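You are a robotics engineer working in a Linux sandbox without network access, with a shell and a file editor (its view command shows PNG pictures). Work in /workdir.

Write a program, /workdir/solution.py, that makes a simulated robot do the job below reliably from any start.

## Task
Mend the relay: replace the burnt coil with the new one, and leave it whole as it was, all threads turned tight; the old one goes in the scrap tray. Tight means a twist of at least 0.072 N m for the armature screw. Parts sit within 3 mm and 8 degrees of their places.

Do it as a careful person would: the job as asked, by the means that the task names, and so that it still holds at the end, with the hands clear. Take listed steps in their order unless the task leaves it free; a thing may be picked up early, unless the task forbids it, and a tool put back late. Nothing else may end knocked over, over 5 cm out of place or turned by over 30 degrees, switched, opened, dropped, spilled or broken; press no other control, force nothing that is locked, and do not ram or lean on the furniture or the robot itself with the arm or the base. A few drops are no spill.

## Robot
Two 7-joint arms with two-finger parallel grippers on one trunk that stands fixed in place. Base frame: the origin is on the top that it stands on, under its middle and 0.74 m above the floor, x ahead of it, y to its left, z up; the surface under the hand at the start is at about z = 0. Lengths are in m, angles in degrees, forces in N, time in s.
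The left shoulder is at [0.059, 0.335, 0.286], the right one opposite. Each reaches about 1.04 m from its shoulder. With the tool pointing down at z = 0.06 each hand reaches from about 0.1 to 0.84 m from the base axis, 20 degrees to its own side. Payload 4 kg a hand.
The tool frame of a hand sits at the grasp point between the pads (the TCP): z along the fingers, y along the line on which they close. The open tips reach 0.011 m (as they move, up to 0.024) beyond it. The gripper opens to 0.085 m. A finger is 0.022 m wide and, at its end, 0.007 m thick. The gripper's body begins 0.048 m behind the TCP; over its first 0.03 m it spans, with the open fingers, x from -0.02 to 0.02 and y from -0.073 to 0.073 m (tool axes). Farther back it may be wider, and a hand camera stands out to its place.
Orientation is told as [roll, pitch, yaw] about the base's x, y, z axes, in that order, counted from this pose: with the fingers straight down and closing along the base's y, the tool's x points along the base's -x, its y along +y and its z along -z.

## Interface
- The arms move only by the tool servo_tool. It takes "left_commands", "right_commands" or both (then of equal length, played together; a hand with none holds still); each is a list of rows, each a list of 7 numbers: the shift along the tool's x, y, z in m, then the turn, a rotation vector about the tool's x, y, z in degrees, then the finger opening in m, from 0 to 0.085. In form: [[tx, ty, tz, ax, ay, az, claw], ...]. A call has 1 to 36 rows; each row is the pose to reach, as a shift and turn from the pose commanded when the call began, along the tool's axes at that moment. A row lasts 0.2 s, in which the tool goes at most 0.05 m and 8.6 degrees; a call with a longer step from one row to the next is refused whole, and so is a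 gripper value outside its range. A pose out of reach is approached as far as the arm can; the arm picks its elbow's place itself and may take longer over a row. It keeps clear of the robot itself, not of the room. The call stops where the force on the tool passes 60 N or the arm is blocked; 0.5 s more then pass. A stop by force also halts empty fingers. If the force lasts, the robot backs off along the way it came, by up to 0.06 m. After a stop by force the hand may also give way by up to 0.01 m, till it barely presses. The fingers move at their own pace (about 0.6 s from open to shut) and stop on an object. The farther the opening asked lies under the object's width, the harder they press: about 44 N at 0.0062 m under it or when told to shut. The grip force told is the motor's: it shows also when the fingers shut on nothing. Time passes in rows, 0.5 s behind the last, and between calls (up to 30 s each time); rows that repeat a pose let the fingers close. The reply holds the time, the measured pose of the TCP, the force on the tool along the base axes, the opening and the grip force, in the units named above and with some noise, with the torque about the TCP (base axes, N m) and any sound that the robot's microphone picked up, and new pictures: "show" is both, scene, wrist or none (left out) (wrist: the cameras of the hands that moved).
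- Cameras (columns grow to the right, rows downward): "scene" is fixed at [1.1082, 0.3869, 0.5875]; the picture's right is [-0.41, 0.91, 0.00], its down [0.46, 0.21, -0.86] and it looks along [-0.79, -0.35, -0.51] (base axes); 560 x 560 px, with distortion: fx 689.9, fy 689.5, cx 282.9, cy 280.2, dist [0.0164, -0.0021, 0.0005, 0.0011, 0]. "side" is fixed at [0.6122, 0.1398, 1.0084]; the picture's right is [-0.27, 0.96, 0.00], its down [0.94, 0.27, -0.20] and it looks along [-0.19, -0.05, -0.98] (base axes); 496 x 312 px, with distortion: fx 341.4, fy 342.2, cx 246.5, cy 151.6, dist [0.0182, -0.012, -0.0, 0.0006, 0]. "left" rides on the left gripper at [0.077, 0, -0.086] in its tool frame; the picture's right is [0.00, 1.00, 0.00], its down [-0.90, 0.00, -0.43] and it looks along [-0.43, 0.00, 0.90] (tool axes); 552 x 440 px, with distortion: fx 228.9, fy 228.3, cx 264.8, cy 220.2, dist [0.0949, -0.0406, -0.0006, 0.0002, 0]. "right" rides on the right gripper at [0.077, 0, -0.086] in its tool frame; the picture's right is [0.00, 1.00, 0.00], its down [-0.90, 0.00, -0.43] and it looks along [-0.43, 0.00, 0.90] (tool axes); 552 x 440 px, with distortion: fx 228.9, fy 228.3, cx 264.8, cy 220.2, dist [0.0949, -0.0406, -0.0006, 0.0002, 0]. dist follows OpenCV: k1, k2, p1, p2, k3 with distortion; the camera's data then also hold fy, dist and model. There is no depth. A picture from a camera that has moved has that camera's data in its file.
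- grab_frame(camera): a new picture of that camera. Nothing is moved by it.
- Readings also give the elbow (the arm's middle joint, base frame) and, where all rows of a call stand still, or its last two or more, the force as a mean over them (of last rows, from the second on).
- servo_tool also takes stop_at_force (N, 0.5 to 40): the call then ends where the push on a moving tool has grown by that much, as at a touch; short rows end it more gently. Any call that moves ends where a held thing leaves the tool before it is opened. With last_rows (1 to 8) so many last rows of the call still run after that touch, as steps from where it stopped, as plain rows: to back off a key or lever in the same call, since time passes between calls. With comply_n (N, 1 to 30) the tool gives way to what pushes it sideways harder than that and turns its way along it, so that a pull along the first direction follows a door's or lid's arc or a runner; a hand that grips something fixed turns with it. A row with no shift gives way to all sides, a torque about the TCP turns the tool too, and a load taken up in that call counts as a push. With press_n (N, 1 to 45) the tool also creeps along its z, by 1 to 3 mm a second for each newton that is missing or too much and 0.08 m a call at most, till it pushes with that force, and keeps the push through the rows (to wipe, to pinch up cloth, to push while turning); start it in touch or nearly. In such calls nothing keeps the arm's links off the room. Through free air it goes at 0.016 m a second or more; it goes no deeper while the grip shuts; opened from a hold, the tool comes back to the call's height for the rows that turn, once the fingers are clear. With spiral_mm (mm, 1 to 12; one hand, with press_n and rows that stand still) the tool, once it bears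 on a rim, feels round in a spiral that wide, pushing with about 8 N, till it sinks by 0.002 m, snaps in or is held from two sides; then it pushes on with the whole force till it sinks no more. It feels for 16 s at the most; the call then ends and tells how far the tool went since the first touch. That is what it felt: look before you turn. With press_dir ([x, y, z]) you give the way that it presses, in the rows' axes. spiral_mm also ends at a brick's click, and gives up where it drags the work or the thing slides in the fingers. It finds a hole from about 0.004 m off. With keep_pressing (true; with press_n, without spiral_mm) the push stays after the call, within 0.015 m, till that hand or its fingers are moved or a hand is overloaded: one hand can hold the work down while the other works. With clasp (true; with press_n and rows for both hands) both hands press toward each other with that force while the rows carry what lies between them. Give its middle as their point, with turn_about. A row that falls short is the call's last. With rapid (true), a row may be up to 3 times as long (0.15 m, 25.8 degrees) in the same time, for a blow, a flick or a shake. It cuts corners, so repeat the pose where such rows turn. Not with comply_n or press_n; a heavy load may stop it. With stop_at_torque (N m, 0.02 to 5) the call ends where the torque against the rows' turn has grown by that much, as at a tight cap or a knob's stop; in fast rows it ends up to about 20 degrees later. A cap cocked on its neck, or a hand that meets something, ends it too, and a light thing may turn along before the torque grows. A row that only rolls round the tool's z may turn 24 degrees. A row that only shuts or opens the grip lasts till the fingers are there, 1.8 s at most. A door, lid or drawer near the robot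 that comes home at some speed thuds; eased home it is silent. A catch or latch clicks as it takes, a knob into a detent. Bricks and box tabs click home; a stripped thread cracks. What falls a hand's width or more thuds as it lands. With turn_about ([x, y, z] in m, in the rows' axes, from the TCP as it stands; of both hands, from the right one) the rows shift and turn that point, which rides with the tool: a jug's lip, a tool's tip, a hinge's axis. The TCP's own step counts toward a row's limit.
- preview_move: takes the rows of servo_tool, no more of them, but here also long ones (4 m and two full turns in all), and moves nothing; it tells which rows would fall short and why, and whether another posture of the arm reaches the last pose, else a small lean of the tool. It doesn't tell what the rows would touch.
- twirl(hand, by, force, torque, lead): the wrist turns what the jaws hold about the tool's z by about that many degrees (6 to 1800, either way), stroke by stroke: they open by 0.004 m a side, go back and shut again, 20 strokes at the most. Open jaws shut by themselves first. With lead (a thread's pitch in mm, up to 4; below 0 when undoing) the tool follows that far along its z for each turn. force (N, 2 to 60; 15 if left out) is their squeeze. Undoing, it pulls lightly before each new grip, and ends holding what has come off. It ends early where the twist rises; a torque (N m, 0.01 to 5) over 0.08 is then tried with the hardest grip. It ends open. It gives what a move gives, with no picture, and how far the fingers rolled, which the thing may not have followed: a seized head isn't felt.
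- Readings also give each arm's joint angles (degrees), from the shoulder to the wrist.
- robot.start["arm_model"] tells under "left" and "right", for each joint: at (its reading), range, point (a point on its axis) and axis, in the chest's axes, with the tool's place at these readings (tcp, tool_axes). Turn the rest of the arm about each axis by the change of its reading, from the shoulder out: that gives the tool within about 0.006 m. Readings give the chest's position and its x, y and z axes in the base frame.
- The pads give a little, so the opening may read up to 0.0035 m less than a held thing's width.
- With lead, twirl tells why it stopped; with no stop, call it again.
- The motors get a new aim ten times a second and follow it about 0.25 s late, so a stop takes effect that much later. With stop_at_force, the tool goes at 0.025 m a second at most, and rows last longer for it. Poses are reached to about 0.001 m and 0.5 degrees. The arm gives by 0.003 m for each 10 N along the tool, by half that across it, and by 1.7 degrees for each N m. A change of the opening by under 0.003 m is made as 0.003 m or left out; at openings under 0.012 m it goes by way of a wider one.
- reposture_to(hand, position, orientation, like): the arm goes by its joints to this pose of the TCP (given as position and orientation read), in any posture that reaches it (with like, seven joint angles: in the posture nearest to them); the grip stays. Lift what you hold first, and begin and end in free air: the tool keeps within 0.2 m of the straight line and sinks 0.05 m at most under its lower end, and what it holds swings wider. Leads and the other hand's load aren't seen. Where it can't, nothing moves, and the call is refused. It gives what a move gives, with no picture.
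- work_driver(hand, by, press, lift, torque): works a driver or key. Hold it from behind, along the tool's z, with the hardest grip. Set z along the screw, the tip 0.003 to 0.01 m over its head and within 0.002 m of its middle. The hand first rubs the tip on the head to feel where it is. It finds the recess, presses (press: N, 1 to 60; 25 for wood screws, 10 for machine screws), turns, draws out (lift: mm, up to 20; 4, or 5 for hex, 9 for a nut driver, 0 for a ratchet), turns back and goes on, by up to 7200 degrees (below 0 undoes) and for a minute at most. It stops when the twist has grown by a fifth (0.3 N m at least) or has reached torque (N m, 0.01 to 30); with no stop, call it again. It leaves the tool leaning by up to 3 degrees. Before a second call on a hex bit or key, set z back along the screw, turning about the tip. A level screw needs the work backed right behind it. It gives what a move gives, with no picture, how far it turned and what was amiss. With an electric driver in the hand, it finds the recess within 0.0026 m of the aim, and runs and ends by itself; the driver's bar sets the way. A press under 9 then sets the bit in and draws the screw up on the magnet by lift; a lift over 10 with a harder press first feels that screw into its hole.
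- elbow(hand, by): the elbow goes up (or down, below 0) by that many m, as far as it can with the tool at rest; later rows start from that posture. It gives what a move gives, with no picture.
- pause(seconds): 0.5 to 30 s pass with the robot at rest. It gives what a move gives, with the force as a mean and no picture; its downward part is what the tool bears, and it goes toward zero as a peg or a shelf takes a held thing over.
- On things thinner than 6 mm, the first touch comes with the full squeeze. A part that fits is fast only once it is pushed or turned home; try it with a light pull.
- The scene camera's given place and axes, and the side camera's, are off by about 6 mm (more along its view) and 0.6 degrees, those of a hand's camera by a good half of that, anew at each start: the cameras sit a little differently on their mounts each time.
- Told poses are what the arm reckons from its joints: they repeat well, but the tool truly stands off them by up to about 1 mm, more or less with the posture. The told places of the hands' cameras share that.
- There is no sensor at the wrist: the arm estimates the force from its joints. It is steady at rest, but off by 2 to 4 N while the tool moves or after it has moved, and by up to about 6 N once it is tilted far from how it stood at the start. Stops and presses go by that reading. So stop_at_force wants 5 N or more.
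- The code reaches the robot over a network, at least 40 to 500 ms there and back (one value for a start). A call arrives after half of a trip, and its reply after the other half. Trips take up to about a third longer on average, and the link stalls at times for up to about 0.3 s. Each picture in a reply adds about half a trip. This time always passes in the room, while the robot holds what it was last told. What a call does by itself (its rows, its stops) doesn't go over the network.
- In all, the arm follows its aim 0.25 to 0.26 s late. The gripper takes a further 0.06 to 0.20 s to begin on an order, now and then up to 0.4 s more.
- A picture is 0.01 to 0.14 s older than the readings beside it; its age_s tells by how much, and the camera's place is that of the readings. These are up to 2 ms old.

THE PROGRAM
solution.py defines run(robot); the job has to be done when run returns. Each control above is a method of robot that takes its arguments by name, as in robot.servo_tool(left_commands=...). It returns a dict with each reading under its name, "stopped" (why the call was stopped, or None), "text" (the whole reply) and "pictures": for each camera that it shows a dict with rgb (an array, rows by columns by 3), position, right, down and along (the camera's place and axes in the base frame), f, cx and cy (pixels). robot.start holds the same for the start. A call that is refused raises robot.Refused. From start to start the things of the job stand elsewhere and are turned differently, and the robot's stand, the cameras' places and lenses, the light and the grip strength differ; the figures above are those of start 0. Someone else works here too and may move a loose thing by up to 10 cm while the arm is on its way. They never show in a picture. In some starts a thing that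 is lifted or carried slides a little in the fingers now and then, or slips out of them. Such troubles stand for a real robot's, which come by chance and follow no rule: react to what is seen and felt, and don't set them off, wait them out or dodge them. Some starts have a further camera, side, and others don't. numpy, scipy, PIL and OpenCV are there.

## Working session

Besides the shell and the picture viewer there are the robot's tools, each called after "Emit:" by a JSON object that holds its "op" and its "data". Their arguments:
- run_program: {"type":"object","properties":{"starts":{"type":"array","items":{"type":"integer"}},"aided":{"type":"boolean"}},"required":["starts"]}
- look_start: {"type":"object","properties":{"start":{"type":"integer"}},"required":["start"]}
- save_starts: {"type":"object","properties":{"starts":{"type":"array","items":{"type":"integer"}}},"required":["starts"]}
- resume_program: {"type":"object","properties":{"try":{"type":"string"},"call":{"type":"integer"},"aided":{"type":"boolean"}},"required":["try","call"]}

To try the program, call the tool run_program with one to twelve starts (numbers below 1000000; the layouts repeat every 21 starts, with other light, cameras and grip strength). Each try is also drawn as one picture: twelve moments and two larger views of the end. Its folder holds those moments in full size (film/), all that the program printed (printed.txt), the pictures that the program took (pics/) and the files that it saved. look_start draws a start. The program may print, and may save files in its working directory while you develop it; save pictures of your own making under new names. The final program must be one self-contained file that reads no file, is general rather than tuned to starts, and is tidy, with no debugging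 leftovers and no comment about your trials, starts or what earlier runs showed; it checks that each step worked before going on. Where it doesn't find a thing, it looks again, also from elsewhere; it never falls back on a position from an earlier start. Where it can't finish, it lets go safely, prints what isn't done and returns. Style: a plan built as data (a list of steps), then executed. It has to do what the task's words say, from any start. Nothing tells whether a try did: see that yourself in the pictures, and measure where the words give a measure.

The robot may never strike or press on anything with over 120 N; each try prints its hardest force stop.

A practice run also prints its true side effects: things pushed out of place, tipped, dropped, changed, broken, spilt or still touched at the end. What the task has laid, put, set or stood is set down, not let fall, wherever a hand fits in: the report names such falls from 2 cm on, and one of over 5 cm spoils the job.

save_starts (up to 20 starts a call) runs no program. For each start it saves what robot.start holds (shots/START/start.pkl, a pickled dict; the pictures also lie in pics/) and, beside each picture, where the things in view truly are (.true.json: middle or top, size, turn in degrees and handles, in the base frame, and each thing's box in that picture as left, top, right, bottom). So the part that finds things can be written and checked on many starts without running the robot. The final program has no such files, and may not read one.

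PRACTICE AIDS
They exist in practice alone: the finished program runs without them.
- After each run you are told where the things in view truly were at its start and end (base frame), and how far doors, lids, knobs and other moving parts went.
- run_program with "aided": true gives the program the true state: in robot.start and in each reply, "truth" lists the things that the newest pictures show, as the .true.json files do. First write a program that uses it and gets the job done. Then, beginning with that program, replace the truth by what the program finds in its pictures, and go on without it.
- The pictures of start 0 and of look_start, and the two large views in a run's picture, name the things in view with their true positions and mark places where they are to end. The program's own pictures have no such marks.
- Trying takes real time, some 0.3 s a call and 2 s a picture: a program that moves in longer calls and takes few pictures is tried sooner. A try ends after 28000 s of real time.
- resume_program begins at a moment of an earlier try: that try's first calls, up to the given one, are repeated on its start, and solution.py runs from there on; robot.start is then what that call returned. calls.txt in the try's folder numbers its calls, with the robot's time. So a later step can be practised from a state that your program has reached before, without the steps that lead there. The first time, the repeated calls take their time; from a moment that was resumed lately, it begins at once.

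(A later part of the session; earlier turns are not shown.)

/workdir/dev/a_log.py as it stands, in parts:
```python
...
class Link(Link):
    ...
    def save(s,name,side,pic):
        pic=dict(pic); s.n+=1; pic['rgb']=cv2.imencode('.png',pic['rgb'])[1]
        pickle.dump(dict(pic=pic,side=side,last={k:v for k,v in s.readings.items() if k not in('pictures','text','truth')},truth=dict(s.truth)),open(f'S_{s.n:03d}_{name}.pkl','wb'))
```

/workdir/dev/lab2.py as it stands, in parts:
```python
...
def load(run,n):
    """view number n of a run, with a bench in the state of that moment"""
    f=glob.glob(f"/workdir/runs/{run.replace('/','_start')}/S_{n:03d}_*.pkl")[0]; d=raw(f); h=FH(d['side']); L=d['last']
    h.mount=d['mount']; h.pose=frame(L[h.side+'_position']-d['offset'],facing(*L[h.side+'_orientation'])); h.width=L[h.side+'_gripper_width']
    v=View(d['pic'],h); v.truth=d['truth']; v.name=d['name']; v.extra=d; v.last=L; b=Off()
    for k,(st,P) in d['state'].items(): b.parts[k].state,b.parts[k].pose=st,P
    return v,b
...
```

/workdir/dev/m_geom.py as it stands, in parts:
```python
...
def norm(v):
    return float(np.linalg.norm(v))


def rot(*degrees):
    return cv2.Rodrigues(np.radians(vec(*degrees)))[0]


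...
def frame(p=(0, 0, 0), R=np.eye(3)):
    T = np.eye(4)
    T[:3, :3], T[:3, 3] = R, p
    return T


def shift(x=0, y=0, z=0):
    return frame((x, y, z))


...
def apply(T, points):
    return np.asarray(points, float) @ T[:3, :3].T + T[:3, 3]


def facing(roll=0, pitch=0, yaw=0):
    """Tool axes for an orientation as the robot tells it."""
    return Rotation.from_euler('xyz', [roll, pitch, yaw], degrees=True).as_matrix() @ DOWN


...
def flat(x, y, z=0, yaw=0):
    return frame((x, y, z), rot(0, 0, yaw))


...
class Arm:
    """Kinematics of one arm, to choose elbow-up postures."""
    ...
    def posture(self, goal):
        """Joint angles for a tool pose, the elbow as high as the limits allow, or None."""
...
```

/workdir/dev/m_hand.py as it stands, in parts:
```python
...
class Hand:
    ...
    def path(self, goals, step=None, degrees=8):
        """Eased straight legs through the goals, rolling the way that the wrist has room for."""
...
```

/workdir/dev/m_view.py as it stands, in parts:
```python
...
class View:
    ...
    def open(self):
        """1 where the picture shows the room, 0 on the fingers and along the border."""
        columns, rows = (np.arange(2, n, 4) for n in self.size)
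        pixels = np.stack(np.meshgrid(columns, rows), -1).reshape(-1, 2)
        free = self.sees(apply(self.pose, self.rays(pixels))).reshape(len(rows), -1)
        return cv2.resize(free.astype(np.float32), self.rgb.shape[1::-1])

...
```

```bash
cd /workdir && cat dev/d_log.py; cat mk mkx lg st; cat dev/lab2.py; cat crop.py; ls dev runs
```

```text
# ---- development only: logging against the truth
import pickle, traceback
np.set_printoptions(precision=2,suppress=True,linewidth=220)
class D: calls=0; t=0; truth={}; fresh=set(); n=0; tag=''; f=open('log.txt','w'); job=None; rest={}; last=''; leaning=False
TN={'cover':'relay cover','armature':'relay armature','burnt coil':'burnt coil','new coil':'coil','driver':'cross screwdriver','tray':'scrap tray'}
def log(*a): print(f'[{D.calls} t{D.t:.0f}]',*a,file=D.f,flush=True)
def note(rep):
    t=rep.get('truth') or []
    if isinstance(t,dict): t=t['things']
    for x in t:
        if 'centre' not in x: continue
        n=x['name']; D.truth[n]=x; c=vec(*x['centre'])
        h=next((h for h in((D.job.left,D.job.right) if D.job else()) if h.part and TN[h.part.name]==n),None)
        if h:
            o=apply(inv(h.pose),c); old=D.rest.get((n,h.side)); D.rest.pop(n,None)
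            if old is None or np.abs(o-old).max()>.0026:
                log('INHAND' if old is None else 'SLIDE',n,h.side,o*1e3,'belief',apply(h.held,h.part.middle)*1e3,'yaw',x['yaw'],'tilt',x['tilt'],'z',c[2]); D.rest[n,h.side]=o
        else:
            D.rest.pop((n,'left'),None); D.rest.pop((n,'right'),None); old=D.rest.get(n)
            if n=='armature screw':
                if (x['tilt']>3)!=D.leaning: log('SCREW',x['centre'],'tilt',x['tilt']); D.leaning=x['tilt']>3
            elif old is None or np.abs(c-old).max()>.004:
                log('AT' if old is None else 'MOVED',n,x['centre'],'yaw',x['yaw'],'tilt',x['tilt'])
                D.rest[n]=c
def err(part,pose):
    t=D.truth.get(TN.get(part.name))
    if t is None or pose is None: return ''
    lying=pose@inv(part.rests[0])
    return f"err {(apply(pose,part.middle)-t['centre'])*1e3} yaw {wrap(heading(lying)-t['yaw'],min(part.period,180)):.1f} tilt {math.degrees(math.acos(np.clip(lying[2,2],-1,1))):.0f}/{t['tilt']}"
def patch(cls,name):
    def deco(f):
        old=getattr(cls,name); setattr(cls,name,lambda s,*a,**k:f(old,s,*a,**k))
    return deco
D.states=open('states.pkl','wb')
def snapshot(j):
    return dict(parts={k:(p.state,p.pose) for k,p in j.parts.items()},job={k:v for k,v in vars(j).items() if isinstance(v,(int,float,np.ndarray,type(None),np.floating))},
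        hands={h.side:dict({k:v for k,v in vars(h).items() if k not in('link','arm','view')},part=h.part and h.part.name) for h in(j.left,j.right)},index=D.index)
D.index=0
@patch(Link,'call')
def _(old,s,name,**k):
    if D.job: pickle.dump((D.calls,snapshot(D.job)),D.states); D.states.flush()
    try: rep=old(s,name,**k)
    except s.robot.Refused as e:
        log('REFUSED',name,str(e)[:200]); raise
    D.calls+=1; D.t=rep['time_s']; note(rep)
    odd=[l for l in rep['text'].split('\n') if l.strip() and not l.startswith(('left_','right_','chest','time_s','stopped in','picture','truth')) and not any(w in l for w in('joints allow','hardest press','stops so far'))]
    if odd and name!='reposture_to' or any('heard' in l for l in odd): log('TEXT',[l[:160] for l in odd])
    if 'stop_at_torque' in k and rep['stopped']: log('STOPPED torque',rep['stopped'][:20],rep['left_wrist_torque'],rep['left_joint angles'][6])
    elif rep['stopped'] and not('stop_at_force' in k and 'as much as was asked' in rep['stopped']): log('STOPPED',rep['stopped'][:170])
    return rep
@patch(View,'__init__')
def _(old,s,pic,hand):
    old(s,pic,hand); D.n+=1; pic=dict(pic); pic['rgb']=cv2.imencode('.png',pic['rgb'])[1]
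    name=[f.name for f in traceback.extract_stack() if f.name not in('_','<lambda>','look','__init__','<genexpr>')][-1]; s.name=D.last=f'{D.n:03d}_{name}'
    state={p.name:(p.state,p.pose) for p in D.job.parts.values()}
    pickle.dump(dict(pic=pic,side=hand.side,last={k:v for k,v in hand.link.readings.items() if k not in('pictures','text','truth')},truth=dict(D.truth),mount=hand.mount,offset=hand.offset,state=state,held=hand.held,part=hand.part and hand.part.name),open(f'S_{s.name}.pkl','wb'))
@patch(Job,'__init__')
def _(old,s,robot): old(s,robot); D.job=s; note(robot.start); pickle.dump({k:robot.start[k] for k in('arm_model','chest position')},open('model.pkl','wb'))
@patch(Bench,'match')
def _(old,s,part,view,pose):
    r=old(s,part,view,pose); log(' match',part.name,part.state,view.name,f'{r[0]:.2f} d',(apply(r[1],part.middle)-apply(pose,part.middle))*1e3,err(part,r[1])); return r
@patch(Bench,'search')
def _(old,s,part,view,*a):
    r=old(s,part,view,*a); log(' search',part.name,view.name,f'{r[0]:.2f}',None if r[1] is None else apply(r[1],part.middle)*1e3,err(part,r[1])); return r
@patch(Bench,'measure')
def _(old,s,h):
    r=old(s,h); log(' measure',h.side,s.relay.pose[:3,3]*1e3,f'{heading(s.relay.pose):.2f}','offset',h.offset*1e3); return r
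@patch(Bench,'spot')
def _(old,s,p,t):
    r=old(s,p,t); log(' spot',p.name,r*1e3); return r
@patch(Bench,'review_hold')
def _(old,s,h):
    b=h.held; old(s,h)
    if h.held is not b: log(' REVIEW',h.part.name,D.last,(apply(h.held,h.part.middle)-apply(b,h.part.middle))*1e3,rotvec(h.held@inv(b)),err(h.part,h.pose@h.held))
@patch(Hand,'touch_down')
def _(old,s,g):
    r=old(s,g); log(' lower',s.part.name,f'{r*1e3:.1f}',s.pose[:2,3]*1e3,'q',np.round(s.read('joint angles')),err(s.part,s.pose@s.held)); return r
def _head(view,near,model,old=screw_head):
    r=old(view,near,model); t=D.truth.get('armature screw'); hole=apply(D.job.seat(D.job.armature),STANDING_HEAD)
    log(' head',view.name,f'{r[0]:.2f} off',(r[1]-near)[:2]*1e3,'to hole',(r[1]-hole)*1e3,*(('true',(t['centre']-hole)[:2]*1e3,t['foot_top_z'],t['tilt']) if t else())); return r
screw_head=_head
@patch(Hand,'press')
def _(old,s,f,**k):
    r=old(s,f,**k); log(' press',f,k,s.pose[:3,3]*1e3,s.read('wrist_force')); return r
@patch(Hand,'close')
def _(old,s,w):
    r=old(s,w); log(' close',s.side,r,s.width,s.read('wrist_force'),s.read('orientation'),'q',np.round(s.read('joint angles'))); return r
@patch(Job,'stroke')
def _(old,s,sense,aim,force):
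    S='armature screw'; a=D.truth.get(S,{}).get('yaw',0); r=old(s,sense,aim,force); t=D.truth.get(S)
    log(' stroke',sense,aim*1e3,force,f'level {r[0]*1e3:.1f}',r[1],*(('d',(-sense*(t['yaw']-a))%360,'top',t['foot_top_z'][1]) if t else())); return r
def _tip(sightings,tip,old=locate_tip):
    r=old(sightings,tip); t=D.truth.get(TN['driver'])
    log(' tip',f'{r[0]:.2f}',(r[1]-TIP)*1e3,'true',t and round((apply(inv(sightings[-1][1]),t['centre'])[2]+.1023-.168)*1e3,1)); return r
locate_tip=_tip
def _tabs(view,side,old=tab_contrast):
    r=old(view,side); t=D.truth.get('coil'); log(' tabs',view.name,f'{r:.3f}','true side',t and abs(round(wrap(heading(side)-t['yaw'],180)))); return r
tab_contrast=_tabs
def _cal(*a,old=calibrate):
    r=old(*a); log(' calibrate',f'{r[0]:.2f}'); return r
calibrate=_cal
def _step(text,f):
    def g(job,*a):
        log('==',text)
        try: return f(job,*a)
        except Exception as e:
            log('TROUBLE',type(e).__name__,e,[f'{x.name}:{x.lineno}' for x in traceback.extract_tb(e.__traceback__) if x.name not in('_','<lambda>','g')]); raise
    return g
_w={}
for _s in PLAN:
    if _s[1] not in _w: _w[_s[1]]=_step(_s[1].__name__,_s[1])
PLAN=[(s[0],_w[s[1]],*s[2:]) for s in PLAN]
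Job.undo_screw=_w[Job.undo_screw]; Job.recover=_step('recover',Job.recover)
def run(robot,old=run):
    old(robot); log('END',{n:(t['centre'],t['yaw'],t['tilt']) for n,t in D.truth.items()}); print('calls',D.calls,'time',D.t)
#!/bin/bash
# mk [dev]: build solution.py
cd /workdir; cat dev/m_{geom,hand,shape,view,parts,find,bench,job}.py > solution.py
[ -n "$1" ] && cat "${@/#/dev/}" >> solution.py
python -m py_compile solution.py && wc -l solution.py; python -m pyflakes solution.py 2>/dev/null | grep -v "redefinition"
#!/usr/bin/env python
# mkx RUN/START CALL|vVIEW script.py : solution.py that resumes with the state of that moment; script defines go(job)
import sys,pickle,base64,glob,os,subprocess,zlib
r,at,script=sys.argv[1:4]; d='/workdir/runs/'+r.replace('/','_start'); src=os.environ.get('FROM',r); sd='/workdir/runs/'+src.replace('/','_start')
model=pickle.load(open(sd+'/model.pkl' if os.path.exists(sd+'/model.pkl') else f"/workdir/shots/{r.split('/')[1]}/start.pkl",'rb')); model={k:model[k] for k in('arm_model','chest position')}
if at[0]=='v':
    hands={}
    for f in sorted(glob.glob(d+'/S_*.pkl'))[:int(at[1:])]:
        v=pickle.load(open(f,'rb')); hands[v['side']]=dict(mount=v['mount'],offset=v['offset'],part=v['part'],held=v['held'])
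    st=dict(parts=v['state'],hands=hands,job={})
else:
    f=open(d+'/states.pkl','rb')
    while True:
        n,st=pickle.load(f)
        if n>=int(at): break
ov=[pickle.load(open(f,'rb')) for f in sorted(glob.glob(sd+'/S_*_survey.pkl'))[:3]]
blob=base64.b64encode(zlib.compress(pickle.dumps((model,st,[(o['pic'],o['last']) for o in ov])))).decode()
subprocess.run(['./mk','d_log.py'])
open('/workdir/solution.py','a').write(f"\nBLOB='{blob}'\n"+open('/workdir/dev/d_resume.py').read()+open('/workdir/dev/'+script).read())
#!/bin/bash
# lg RUN/START [from-call] [to-call]: log without the routine lines
f=runs/${1/\//_start}/log.txt
awk -v a=${2:-0} -v b=${3:-99999} '{c=substr($1,2)+0; if(c>=a&&c<=b) print}' $f | grep -v "search .*\(survey\|measure\)" | sed 's/  */ /g; s/\[ /[/g; s/ \]/]/g' | cut -c1-${W:-210}
#!/usr/bin/env python
# st RUN/START: the strokes in short
import sys,re
for a in sys.argv[1:]:
    print('#',a); out=[]
    for l in open('/workdir/runs/'+a.replace('/','_start')+'/log.txt'):
        c=l.split()[0][1:]
        m=re.search(r'stroke (-?1) \[(.*?)\] (\d+) level (\S+) (\w+)(?: d (\S+) top (\S+))?',l)
        if m:
            aim=','.join(str(int(float(x))) for x in m[2].split()); out.append(f"{m[4]}{'' if aim=='0,0' else '@'+aim}{'' if m[3]=='6' else 'F'+m[3]}"+(f"/{float(m[6]):.0f}" if m[6] else '')+('T' if m[5]=='True' else ''))
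        elif ' tip ' in l:
            t='G'+re.sub(r'\s+',' ',l.split('tip')[1].strip()).replace('[ ','[').replace(' ]',']')
            if out and out[-1].startswith('G'): 
                if t[2:6]>out[-1][2:6]: out[-1]=t
            else: out.append(t)
        elif 'STOPPED' in l and 'torque' in l: out.append('!')
        elif re.search('== (undo|tighten|recover)|TROUBLE',l): out.append('\n['+c+'] '+l.split(']',1)[1].strip()[:70])
    print(' '.join(out))
import os; os.environ['MODS']='geom hand shape view parts find bench job'
from lab import *
TN={'cover':COV,'armature':ARM,'burnt coil':OLD,'new coil':NEW,'driver':DRV,'tray':'scrap tray'}
class Off(Job):
    def __init__(s):
        s.parts=make_parts(); s.relay,s.cover,s.armature,s.burnt,s.coil,s.driver,s.tray=s.parts.values(); s.overviews=[]
def load(run,n):
    """view number n of a run, with a bench in the state of that moment"""
    f=glob.glob(f"/workdir/runs/{run.replace('/','_start')}/S_{n:03d}_*.pkl")[0]; d=raw(f); h=FH(d['side']); L=d['last']
    h.mount=d['mount']; h.pose=frame(L[h.side+'_position']-d['offset'],facing(*L[h.side+'_orientation'])); h.width=L[h.side+'_gripper_width']
    v=View(d['pic'],h); v.truth=d['truth']; v.name=d['name']; v.extra=d; v.last=L; b=Off()
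    for k,(st,P) in d['state'].items(): b.parts[k].state,b.parts[k].pose=st,P
    return v,b
def err(part,pose,v):
    t=v.truth.get(TN.get(part.name))
    if t is None or pose is None: return ''
    lying=pose@inv(part.rests[0])
    return f"err {((apply(pose,part.middle)-t['centre'])*1e3).round(1)} yaw {wrap(heading(lying)-t['yaw'],min(part.period,180)):.1f} tilt {math.degrees(math.acos(np.clip(lying[2,2],-1,1))):.0f}/{t['tilt']}"
# crop.py COLS HALF_MM run/start:n:thing ...   crops around a thing's true centre
from lab2 import *
items=[]
for a in sys.argv[3:]:
    r,n,w=a.split(':'); v,b=load(r,int(n)); w={'s':'armature screw','a':ARM,'d':DRV,'c':COV,'n':NEW,'o':OLD}.get(w)
    if w is None: items.append((v,[],[0,0,552,440])); continue
    c=tc(v,w); u=v.project(c); h=float(sys.argv[2])/1000/pixel_size(v,c)
    items.append((v,[],[int(max(0,u[0]-h)),int(max(0,u[1]-h)),int(u[0]+h),int(u[1]+h)]))
show(items,int(sys.argv[1]),W=int(os.environ.get('W',400)))
dev:
a_job.py
a_log.py
base.py
cal.py
cal2.py
chk.py
d_log.py
d_resume.py
data.py
kin.py
lab.py
lab2.py
m_bench.py
m_find.py
m_geom.py
m_hand.py
m_job.py
m_parts.py
m_shape.py
m_view.py
mk.sh
old_hand.py
p1.py
parts.py
parts2.py
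tip.py
v.py
vis0.py
x_data.py
x_screw.py
x_tmp.py
x_tq.py

runs:
002_start0
003_start0
004_start0
005_start0
006_start0
007_start0
008_start0
009_start0
010_start0
011_start0
012_start0
013_start0
014_start0
015_start0
016_start0
017_start0
018_start0
019_start2
020_start0
020_start16
021_start0
021_start11
021_start15
021_start16
021_start17
021_start2
021_start4
021_start9
022_start15
023_start15
024_start2
024_start4
025_start21
025_start25
025_start29
025_start31
025_start32
025_start34
025_start37
025_start38
027_start21
028_start21
029_start21
030_start21
031_start42
031_start43
031_start45
031_start47
031_start48
031_start49
031_start51
031_start54
031_start56
031_start57
031_start60
031_start61
```

```bash
cd /workdir && for s in 42 45 61 47 49 54 60; do echo "# $s"; grep -E "SLIDE|slipped" runs/031_start$s/log.txt | sed 's/  */ /g; s/\[ /[/g; s/ \]/]/g; s/cross screwdriver/drv/; s/TROUBLE Slipped the//' | sed -E "s/belief.*tilt/tilt/; s/'(run|g):[0-9]+', //g; s/:[0-9]+'//g; s/'//g" | cut -c1-150; done
```

```text
# 42
[123 t361] SLIDE drv left [13.24 -107.51 170.88] tilt 10 z 0.019
[123 t361]  driver slipped from the left hand [undo_screw, strokes, gauge_tip, travel, check_hold]
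[172 t478] SLIDE drv right [37.86 -59.72 110.79] tilt 54 z 0.016
[172 t478]  driver slipped from the right hand [undo_screw, fetch_driver, rise, play, send, check_hold]
[243 t638] SLIDE drv left [9.47 -121.54 191.99] tilt 24 z 0.022
[243 t638]  driver slipped from the left hand [undo_screw, strokes, stroke, travel, check_hold]
[304 t781] SLIDE drv left [87.29 97.7 163.95] tilt 6 z 0.016
[304 t781]  driver slipped from the left hand [undo_screw, strokes, gauge_tip, move, play, send, check_hold]
[327 t841]  driver slipped from the right hand [undo_screw, return_driver, bring, hover, carry, move, play, send, check_hold]
[380 t962] SLIDE drv right [29.56 -26.17 130.86] tilt 169 z 0.009
[380 t962]  driver slipped from the right hand [undo_screw, fetch_driver, travel, check_hold]
[454 t1130] SLIDE drv left [0.37 -3.99 65.02] tilt 86 z 0.254
[469 t1165] SLIDE drv left [0.28 -3.47 62.41] tilt 87 z 0.195
[475 t1184] SLIDE drv left [-0.52 -4.25 58.89] tilt 128 z 0.128
[503 t1259] SLIDE drv left [-0.9 -3.33 55.69] tilt 87 z 0.194
[569 t1426] SLIDE drv left [-0.1 -3.77 52.96] tilt 87 z 0.191
[580 t1453] SLIDE drv left [-74. -75.32 222.55] tilt 152 z 0.008
[580 t1453]  driver slipped from the left hand [undo_screw, strokes, gauge_tip, travel, check_hold]
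[647 t1602] SLIDE drv left [110.31 22.19 172.11] tilt 25 z 0.017
[647 t1602]  driver slipped from the left hand [undo_screw, strokes, gauge_tip, move, play, send, check_hold]
[734 t1819] SLIDE drv left [0.89 4.38 62.82] tilt 86 z 0.198
[796 t1980] SLIDE drv left [0.15 4.21 59.58] tilt 87 z 0.197
[828 t2063] SLIDE drv left [1.62 3.64 56.28] tilt 87 z 0.195
[844 t2107] SLIDE drv left [3.01 4.58 53.14] tilt 77 z 0.135
[853 t2129] SLIDE drv left [-16.8 -113.02 249.71] tilt 54 z 0.016
[853 t2129]  driver slipped from the left hand [undo_screw, strokes, stroke, travel, check_hold]
# 45
[93 t288] SLIDE drv left [4.06 4.13 67.24] tilt 45 z 0.128
[106 t322] SLIDE drv left [-1.3 4.23 63.33] tilt 86 z 0.192
[111 t333] SLIDE drv left [3.84 2.44 63.05] tilt 88 z 0.182
[116 t346] SLIDE drv left [0.5 3.76 59.7] tilt 45 z 0.133
[147 t431] SLIDE drv left [-4.11 3.81 55.77] tilt 87 z 0.193
[152 t443] SLIDE drv left [0.19 2.39 55.6] tilt 88 z 0.182
[163 t475] SLIDE drv left [-3.69 3.54 54.8] tilt 78 z 0.137
[210 t596] SLIDE drv left [49.94 -49.28 177.28] tilt 141 z 0.01
[210 t596]  driver slipped from the left hand [undo_screw, strokes, gauge_tip, move, play, send, check_hold]
[274 t746] SLIDE drv left [108.99 -39.97 147.9] tilt 41 z 0.016
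[274 t746]  driver slipped from the left hand [undo_screw, strokes, gauge_tip, move, play, send, check_hold]
# 61
[105 t349] SLIDE drv left [-6.76 -126.85 200.3] tilt 26 z 0.015
[105 t349]  driver slipped from the left hand [undo_screw, strokes, stroke, travel, check_hold]
[167 t503] SLIDE drv left [-93.77 -8.83 157.41] tilt 85 z 0.013
[167 t503]  driver slipped from the left hand [undo_screw, strokes, gauge_tip, move, play, send, check_hold]
[233 t673] SLIDE drv left [81.78 12.34 150.42] tilt 89 z 0.013
[233 t673]  driver slipped from the left hand [undo_screw, strokes, gauge_tip, move, play, send, check_hold]
[256 t736]  driver slipped from the right hand [undo_screw, return_driver, bring, hover, carry, move, play, send, check_hold]
[329 t926] SLIDE drv left [20.98 -117.64 206.39] tilt 44 z 0.015
[329 t926]  driver slipped from the left hand [undo_screw, strokes, stroke, travel, check_hold]
[399 t1117] SLIDE drv left [55.76 -4.76 250.77] tilt 131 z 0.049
[399 t1117]  driver slipped from the left hand [undo_screw, strokes, stroke, travel, check_hold]
[568 t1582] SLIDE drv left [-4.46 3.65 63.76] tilt 78 z 0.132
[571 t1589] SLIDE drv left [43.85 -45.61 171.97] tilt 43 z 0.016
[571 t1589]  driver slipped from the left hand [return_driver, gauge_tip, move, play, send, check_hold]
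[688 t1887] SLIDE relay armature left [3.56 11.41 86.34] tilt 0 z 0.007
[688 t1887]  armature slipped from the left hand [fit_armature, hover, carry, move, play, send, check_hold]
[760 t2058] SLIDE relay armature left [8.35 25.52 86.93] tilt 0 z 0.007
[760 t2058]  armature slipped from the left hand [fit_armature, hover, carry, move, play, send, check_hold]
[806 t2167] SLIDE relay armature left [7.01 0.08 20.66] tilt 3 z 0.11
# 47
[53 t200] SLIDE relay cover left [11.1 -78.54 60.88] tilt 90 z 0.028
[53 t200]  cover slipped from the left hand [set_aside, set_down, bring, hover, carry, move, play, send, check_hold]
# 49
[143 t422] SLIDE drv left [-2.69 4.31 64.61] tilt 87 z 0.194
[166 t489] SLIDE drv left [-3.24 4.08 62.01] tilt 86 z 0.255
[187 t548] SLIDE drv left [-1.29 4.66 57.18] tilt 87 z 0.196
[239 t692] SLIDE drv left [-0.38 3.93 53.81] tilt 86 z 0.196
[248 t720] SLIDE drv left [-6.26 2.91 53.69] tilt 78 z 0.14
[326 t914] SLIDE drv right [16.22 0.67 11.27] tilt 45 z 0.131
[353 t979] SLIDE relay armature left [34.79 42.46 108.86] tilt 30 z 0.024
[353 t979]  armature slipped from the left hand [set_aside, set_down, bring, hover, carry, move, play, send, check_hold]
[734 t1757] SLIDE relay armature left [5.85 -13.73 45.41] tilt 0 z 0.007
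[734 t1757]  armature slipped from the left hand [recover, set_down, bring, hover, carry, move, play, send, check_hold]
# 54
[26 t115] SLIDE coil left [9.81 0.87 39.82] tilt 6 z 0.03
# 60
[350 t934] SLIDE relay armature left [-6.44 0.11 23.79] tilt 16 z 0.029
[490 t1269] SLIDE drv left [16.83 3.12 64.22] tilt 45 z 0.19
[651 t1745] SLIDE drv left [18.19 6.07 64.83] tilt 85 z 0.172
```

```bash
cd /workdir && cat py; cat dev/d_resume.py; ls runs/031_start61 | grep -v "^S_"; cat > /tmp/w1.py <<'E'
from lab2 import *
import pickle
m=pickle.load(open('/workdir/runs/031_start61/model.pkl','rb'))
R=Arm(m,'right'); L=Arm(m,'left'); print(R.limit.T)
for cx,cy in((.40,.07),(.40,.12),(.47,.1),(.55,.07),(.55,.12)):
    give=frame((0.35, cy + 0.15, 0.15), rot(0, 0, 8) @ rot(45, 0, 0) @ facing(0, 0, 90))
    print(cx,cy,'give',R.posture(give).round(),R.posture(give@shift(z=-.12)).round())
    for az in (195,215,235):
      for t in (30,):
        g=flat(cx-.025,cy,.145,az)@shift(x=.07)@frame(R=rot(0,t,0)@facing(0,0,180))
        q=R.posture(g); print('   ',az,t,None if q is None else q.round(),norm(apply(g,(0,0,-.31))-R.shoulder).__round__(3))
E
./py /tmp/w1.py
```

```text
#!/bin/bash
PYTHONPATH=/workdir/dev:$PYTHONPATH exec python "$@"
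import base64,zlib
def restore(robot):
    model,st,ov=pickle.loads(zlib.decompress(base64.b64decode(BLOB)))
    pic=dict(position=[0,0,0],right=[1,0,0],down=[0,1,0],along=[0,0,1])
    class R:
        start=dict(robot.start,**model,pictures=dict(left=pic,right=pic)); Refused=robot.Refused
        def __getattr__(s,k): return getattr(robot,k)
    j=REAL_JOB(R()); vars(j).update(st['job'])
    for k,(a,b) in st['parts'].items(): j.parts[k].state,j.parts[k].pose=a,b
    for k,h in st['hands'].items(): vars(getattr(j,k)).update(h,part=h['part'] and j.parts[h['part']])
    now=j.link.readings
    for p,last in ov:
        j.link.readings=last; j.overviews.append(View(dict(p,rgb=cv2.imdecode(p['rgb'],1)),j.left))
    j.link.readings=now
    return j
REAL_JOB,real_run=Job,run
def carry_on(job,index):
    """the rest of the plan with this job"""
    global Job,PLAN
    class J(REAL_JOB):
        def __new__(c,robot): return job
    Job=J; PLAN=PLAN[index:]; real_run(job.link.robot)
def run(robot):
    job=restore(robot); go(job); print('calls',D.calls,'time',D.t)
calls.txt
film
film.png
log.txt
model.pkl
pics
printed.txt
solution.py
states.pkl
[[-175. -126. -175.    2. -175. -117. -175.]
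 [ 175.  126.  175.  145.  175.  117.  175.]]
0.4 0.07 give [ 46.  39.   0. 102. -79.  35. -61.] [ 37.  26.   0. 107. -65.  43. -71.]
    195 30 [ 74.  24.   0. 120.  56.  31.  73.] 0.382
    215 30 [ 64.  19.   0. 130.  74.  15.  81.] 0.331
    235 30 [ 49.  18.   0. 132. -95.   3. -80.] 0.315
0.4 0.12 give [ 50.  42.   0.  94. -75.  33. -70.] [ 42.  29.   0. 100. -63.  41. -77.]
    195 30 [ 76.  29.   0. 111.  50.  35.  79.] 0.428
    215 30 [ 68.  24.   0. 122.  61.  18.  91.] 0.373
    235 30 [  67.   22.   15.  126.  -65.    7. -115.] 0.352
0.47 0.1 give [ 48.  41.   0.  98. -77.  34. -66.] [ 40.  28.   0. 103. -64.  42. -75.]
    195 30 [ 66.  29.   0. 111.  51.  30.  87.] 0.431
    215 30 [ 56.  25.   0. 119.  54.  13. 109.] 0.387
    235 30 [  44.   24.    0.  120.  -44.    8. -126.] 0.379
0.55 0.07 give [ 46.  39.   0. 102. -79.  35. -61.] [ 37.  26.   0. 107. -65.  43. -71.]
    195 30 [ 54.  31.   0. 108.  48.  25. 100.] 0.444
    215 30 [ 44.  28.   0. 114.  26.  10. 146.] 0.413
    235 30 [  33.   28.    0.  112.  -45.   16. -116.] 0.421
0.55 0.12 give [ 50.  42.   0.  94. -75.  33. -70.] [ 42.  29.   0. 100. -63.  41. -77.]
    195 30 [ 58.  35.   0. 100.  43.  30. 103.] 0.484
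    215 30 [ 49.  31.   0. 107.  28.  14. 140.] 0.448
    235 30 [  38.   31.    0.  107.  -33.   16. -134.] 0.449
```

```bash
cd /workdir && W=170 ./lg 031/60 480 520 | cut -c1-170; echo ...; W=170 ./lg 031/60 645 670; ./st 031/60 | tail -12 | cut -c1-900; tail -5 runs/031_start61/printed.txt; grep -c . runs/031_start61/calls.txt; sed -n 100,106p runs/031_start61/calls.txt | cut -c1-200
```

```text
[488 t1261] stroke 1 [0. 0.] 6 level 80.1 False d 313.0 top 0.091
[488 t1261] TROUBLE Retry the driver does not meet the screw ['tighten_screw:1653']
[488 t1261] == recover
[488 t1261] == tighten_screw
[490 t1269] SLIDE cross screwdriver left [16.83 3.12 64.22] belief [0.89 0.06 68.1] yaw -59.0 tilt 45 z 0.19
[501 t1299] tip 0.31 [7.57 -0.41 -10.21] true -1.2
[501 t1299] tip 0.31 [-9. -0.75 -13.51] true -1.2
[501 t1299] tip 0.13 [5.14 0.87 0.19] true -1.2
[511 t1329] STOPPED torque stopped in row 14 (l [-0.09, 0.31, 0.18] -31.5
[512 t1333] STOPPED torque stopped in row 11 (l [0.54, 0.12, 0.24] -23.2
[514 t1337] stroke 1 [0. 0.] 6 level 73.1 True d 1.0 top 0.091
[514 t1337] TROUBLE Retry the driver does not meet the screw ['tighten_screw:1653']
[514 t1337] == recover
[514 t1337] == tighten_screw
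...
[651 t1745] SLIDE cross screwdriver left [18.19 6.07 64.83] belief [8.37 -0.94 63.07] yaw 30.0 tilt 85 z 0.172
[651 t1745] stroke 1 [0. 0.] 6 level 63.3 False d 6.0 top 0.091
[651 t1745] TROUBLE Retry the driver does not meet the screw ['tighten_screw:1653']
[651 t1745] == recover
[664 t1783] tip 0.29 [33.73 5.21 -5.9] true -1.2
[664 t1783] tip 0.29 [33.73 5.21 -5.9] true -1.2
[664 t1783] tip 0.27 [33.96 5.25 -4.51] true -1.2
[552] == tighten_screw G0.31 [14.78 -3.27 -7.34] true -0.9 ! ! 76.5/1T 
[574] TROUBLE Retry the driver does not meet the screw ['tighten_screw:1653' 
[574] == recover 
[574] == tighten_screw G0.34 [13.82 -2.23 -7.66] true -0.5 ! ! 76.7/0T 
[600] TROUBLE Retry the driver does not meet the screw ['tighten_screw:1653' 
[600] == recover 
[600] == tighten_screw G0.34 [11.58 -1.17 -7.75] true -1.2 ! ! 77.3/1T 
[626] TROUBLE Retry the driver does not meet the screw ['tighten_screw:1653' 
[626] == recover 
[626] == tighten_screw G0.34 [21.87 -2.47 -4.85] true -1.1 63.3/6 
[651] TROUBLE Retry the driver does not meet the screw ['tighten_screw:1653' 
[651] == recover G0.29 [33.73 5.21 -5.9] true -1.2
put the armature on: the screw does not stand in its hole
put the armature on: the screw does not stand in its hole
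put the armature on: the screw does not stand in its hole
Not done: put the armature on; tighten the armature screw; put the screwdriver back again; snap the cover on; take the hands clear
calls 1005 time 2588.1
1005
100 334.6 s servo_tool
101 337.4 s servo_tool
102 339.3 s servo_tool
103 344.8 s reposture_to
104 346.5 s servo_tool
105 348.8 s reposture_to
106 352.0 s reposture_to
```

```bash
cd /workdir && cat > /tmp/w2.py <<'E'
import json,glob,os
names=set()
for d in sorted(glob.glob('/workdir/shots/*'),key=lambda p:int(os.path.basename(p))):
    T={}
    for f in glob.glob(d+'/pics/*.true.json')+glob.glob(d+'/*.true.json'):
        t=json.load(open(f)); t=t['things'] if isinstance(t,dict) else t
        for x in t: T[x['name']]=x
    names|=set(T)
    g=lambda k:next(([round(v,2) for v in T[n]['centre'][:2]]+[round(T[n].get('yaw',0))] for n in T if k in n and 'centre' in T[n]),None)
    print(os.path.basename(d),'relay',g('relay cover'),'leaf',g('leaflet'),'drv',g('screwdriver'),'tray',g('scrap'),'coil',[round(v,2) for v in T['coil']['centre']] if 'coil' in T else None)
print({n:T[n].get('size') for n in T})
E
./py /tmp/w2.py
```

```text
0 relay [0.45, 0.07, -180] leaf [0.41, -0.25, -177] drv [0.23, 0.13, 0] tray [0.22, -0.03, 161] coil [0.71, 0.01, 0.03]
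1 relay [0.5, 0.07, 180] leaf [0.4, -0.2, 170] drv [0.19, 0.2, -14] tray [0.18, 0.01, 171] coil [0.71, 0.1, 0.03]
2 relay [0.5, 0.07, 180] leaf [0.59, -0.19, -177] drv [0.23, 0.05, -6] tray [0.24, -0.06, -178] coil [0.68, 0.17, 0.02]
3 relay [0.55, 0.07, 180] leaf [0.65, -0.18, -161] drv [0.24, 0.08, -11] tray [0.28, -0.04, 174] coil [0.82, 0.22, 0.03]
4 relay [0.55, 0.12, 180] leaf [0.67, -0.08, 176] drv [0.33, 0.17, -36] tray [0.31, -0.01, -167] coil [0.86, 0.26, 0.02]
5 relay [0.5, 0.12, 180] leaf [0.63, -0.15, 163] drv None tray [0.23, -0.01, -163] coil [0.69, 0.15, 0.03]
6 relay [0.55, 0.07, -180] leaf [0.44, -0.23, -168] drv [0.31, 0.21, 15] tray [0.23, 0.01, -170] coil [0.69, 0.05, 0.02]
7 relay [0.5, 0.07, 180] leaf [0.46, -0.24, -166] drv [0.23, 0.2, -25] tray [0.33, -0.0, 169] coil [0.84, 0.18, 0.02]
8 relay [0.5, 0.07, 180] leaf [0.57, -0.24, -166] drv [0.31, 0.22, -34] tray [0.24, -0.04, 150] coil [0.76, 0.2, 0.02]
9 relay [0.4, 0.07, 180] leaf [0.41, -0.24, -165] drv [0.17, 0.13, -12] tray [0.14, 0.0, 166] coil [0.79, 0.26, 0.02]
10 relay [0.5, 0.07, 180] leaf [0.49, -0.23, 177] drv [0.29, 0.16, 32] tray [0.2, -0.07, 177] coil [0.65, -0.0, 0.03]
11 relay [0.55, 0.12, 180] leaf [0.47, -0.14, -178] drv [0.22, 0.2, -14] tray [0.37, 0.05, 170] coil [0.88, 0.13, 0.03]
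12 relay [0.45, 0.07, 180] leaf [0.4, -0.19, 173] drv [0.2, 0.11, 11] tray [0.14, 0.0, -175] coil [0.75, 0.17, 0.03]
13 relay [0.5, 0.07, -180] leaf [0.48, -0.24, 170] drv [0.31, 0.14, 29] tray [0.19, -0.03, -167] coil [0.59, 0.08, 0.02]
14 relay [0.5, 0.07, 180] leaf [0.46, -0.23, -175] drv [0.15, 0.17, 24] tray [0.29, -0.02, -164] coil [0.62, 0.08, 0.02]
15 relay [0.5, 0.12, 180] leaf [0.45, -0.18, 176] drv [0.29, 0.24, -35] tray [0.33, 0.04, -172] coil [0.79, 0.16, 0.03]
16 relay [0.5, 0.07, 180] leaf [0.54, -0.25, 176] drv [0.17, 0.16, -10] tray [0.26, -0.06, 175] coil [0.93, 0.06, 0.02]
17 relay [0.4, 0.07, -180] leaf [0.53, -0.21, -178] drv None tray [0.18, -0.12, -178] coil [0.81, 0.11, 0.02]
18 relay [0.55, 0.07, 180] leaf [0.45, -0.2, 179] drv [0.29, 0.16, -17] tray [0.22, 0.01, 174] coil [0.83, 0.06, 0.03]
19 relay [0.5, 0.07, 180] leaf [0.48, -0.22, -179] drv None tray [0.25, 0.01, -172] coil [0.81, 0.04, 0.03]
21 relay [0.45, 0.07, 180] leaf [0.41, -0.25, -177] drv [0.23, 0.13, 0] tray [0.22, -0.03, 161] coil [0.71, 0.01, 0.03]
{'coil': [0.036, 0.036, 0.042], 'relay armature': [0.07, 0.022, 0.013], 'armature screw': [0.009, 0.009, 0.013], 'relay cover': [0.087, 0.055, 0.072], 'burnt coil': [0.036, 0.036, 0.042], 'scrap tray': [0.13, 0.1, 0.03], 'leaflet': [0.42, 0.193, 0.265], 'cross screwdriver': [0.204, 0.034, 0.031]}
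```

```bash
cd /workdir && ls shots/12/pics shots/11/pics | head -20; python -c "
from PIL import Image
a=[Image.open(f'shots/{s}/pics/000_scene.png').convert('RGB') for s in (11,12)]
w=sum(i.width for i in a); m=Image.new('RGB',(w,max(i.height for i in a))); x=0
for i in a: m.paste(i,(x,0)); x+=i.width
m.save('m.png')"
```

```text
shots/11/pics:
000_left.json
000_left.png
000_left.true.json
000_right.json
000_right.png
000_right.true.json
000_scene.json
000_scene.png
000_scene.true.json
000_side.json
000_side.png
000_side.true.json

shots/12/pics:
000_left.json
000_left.png
000_left.true.json
000_right.json
000_right.png
```

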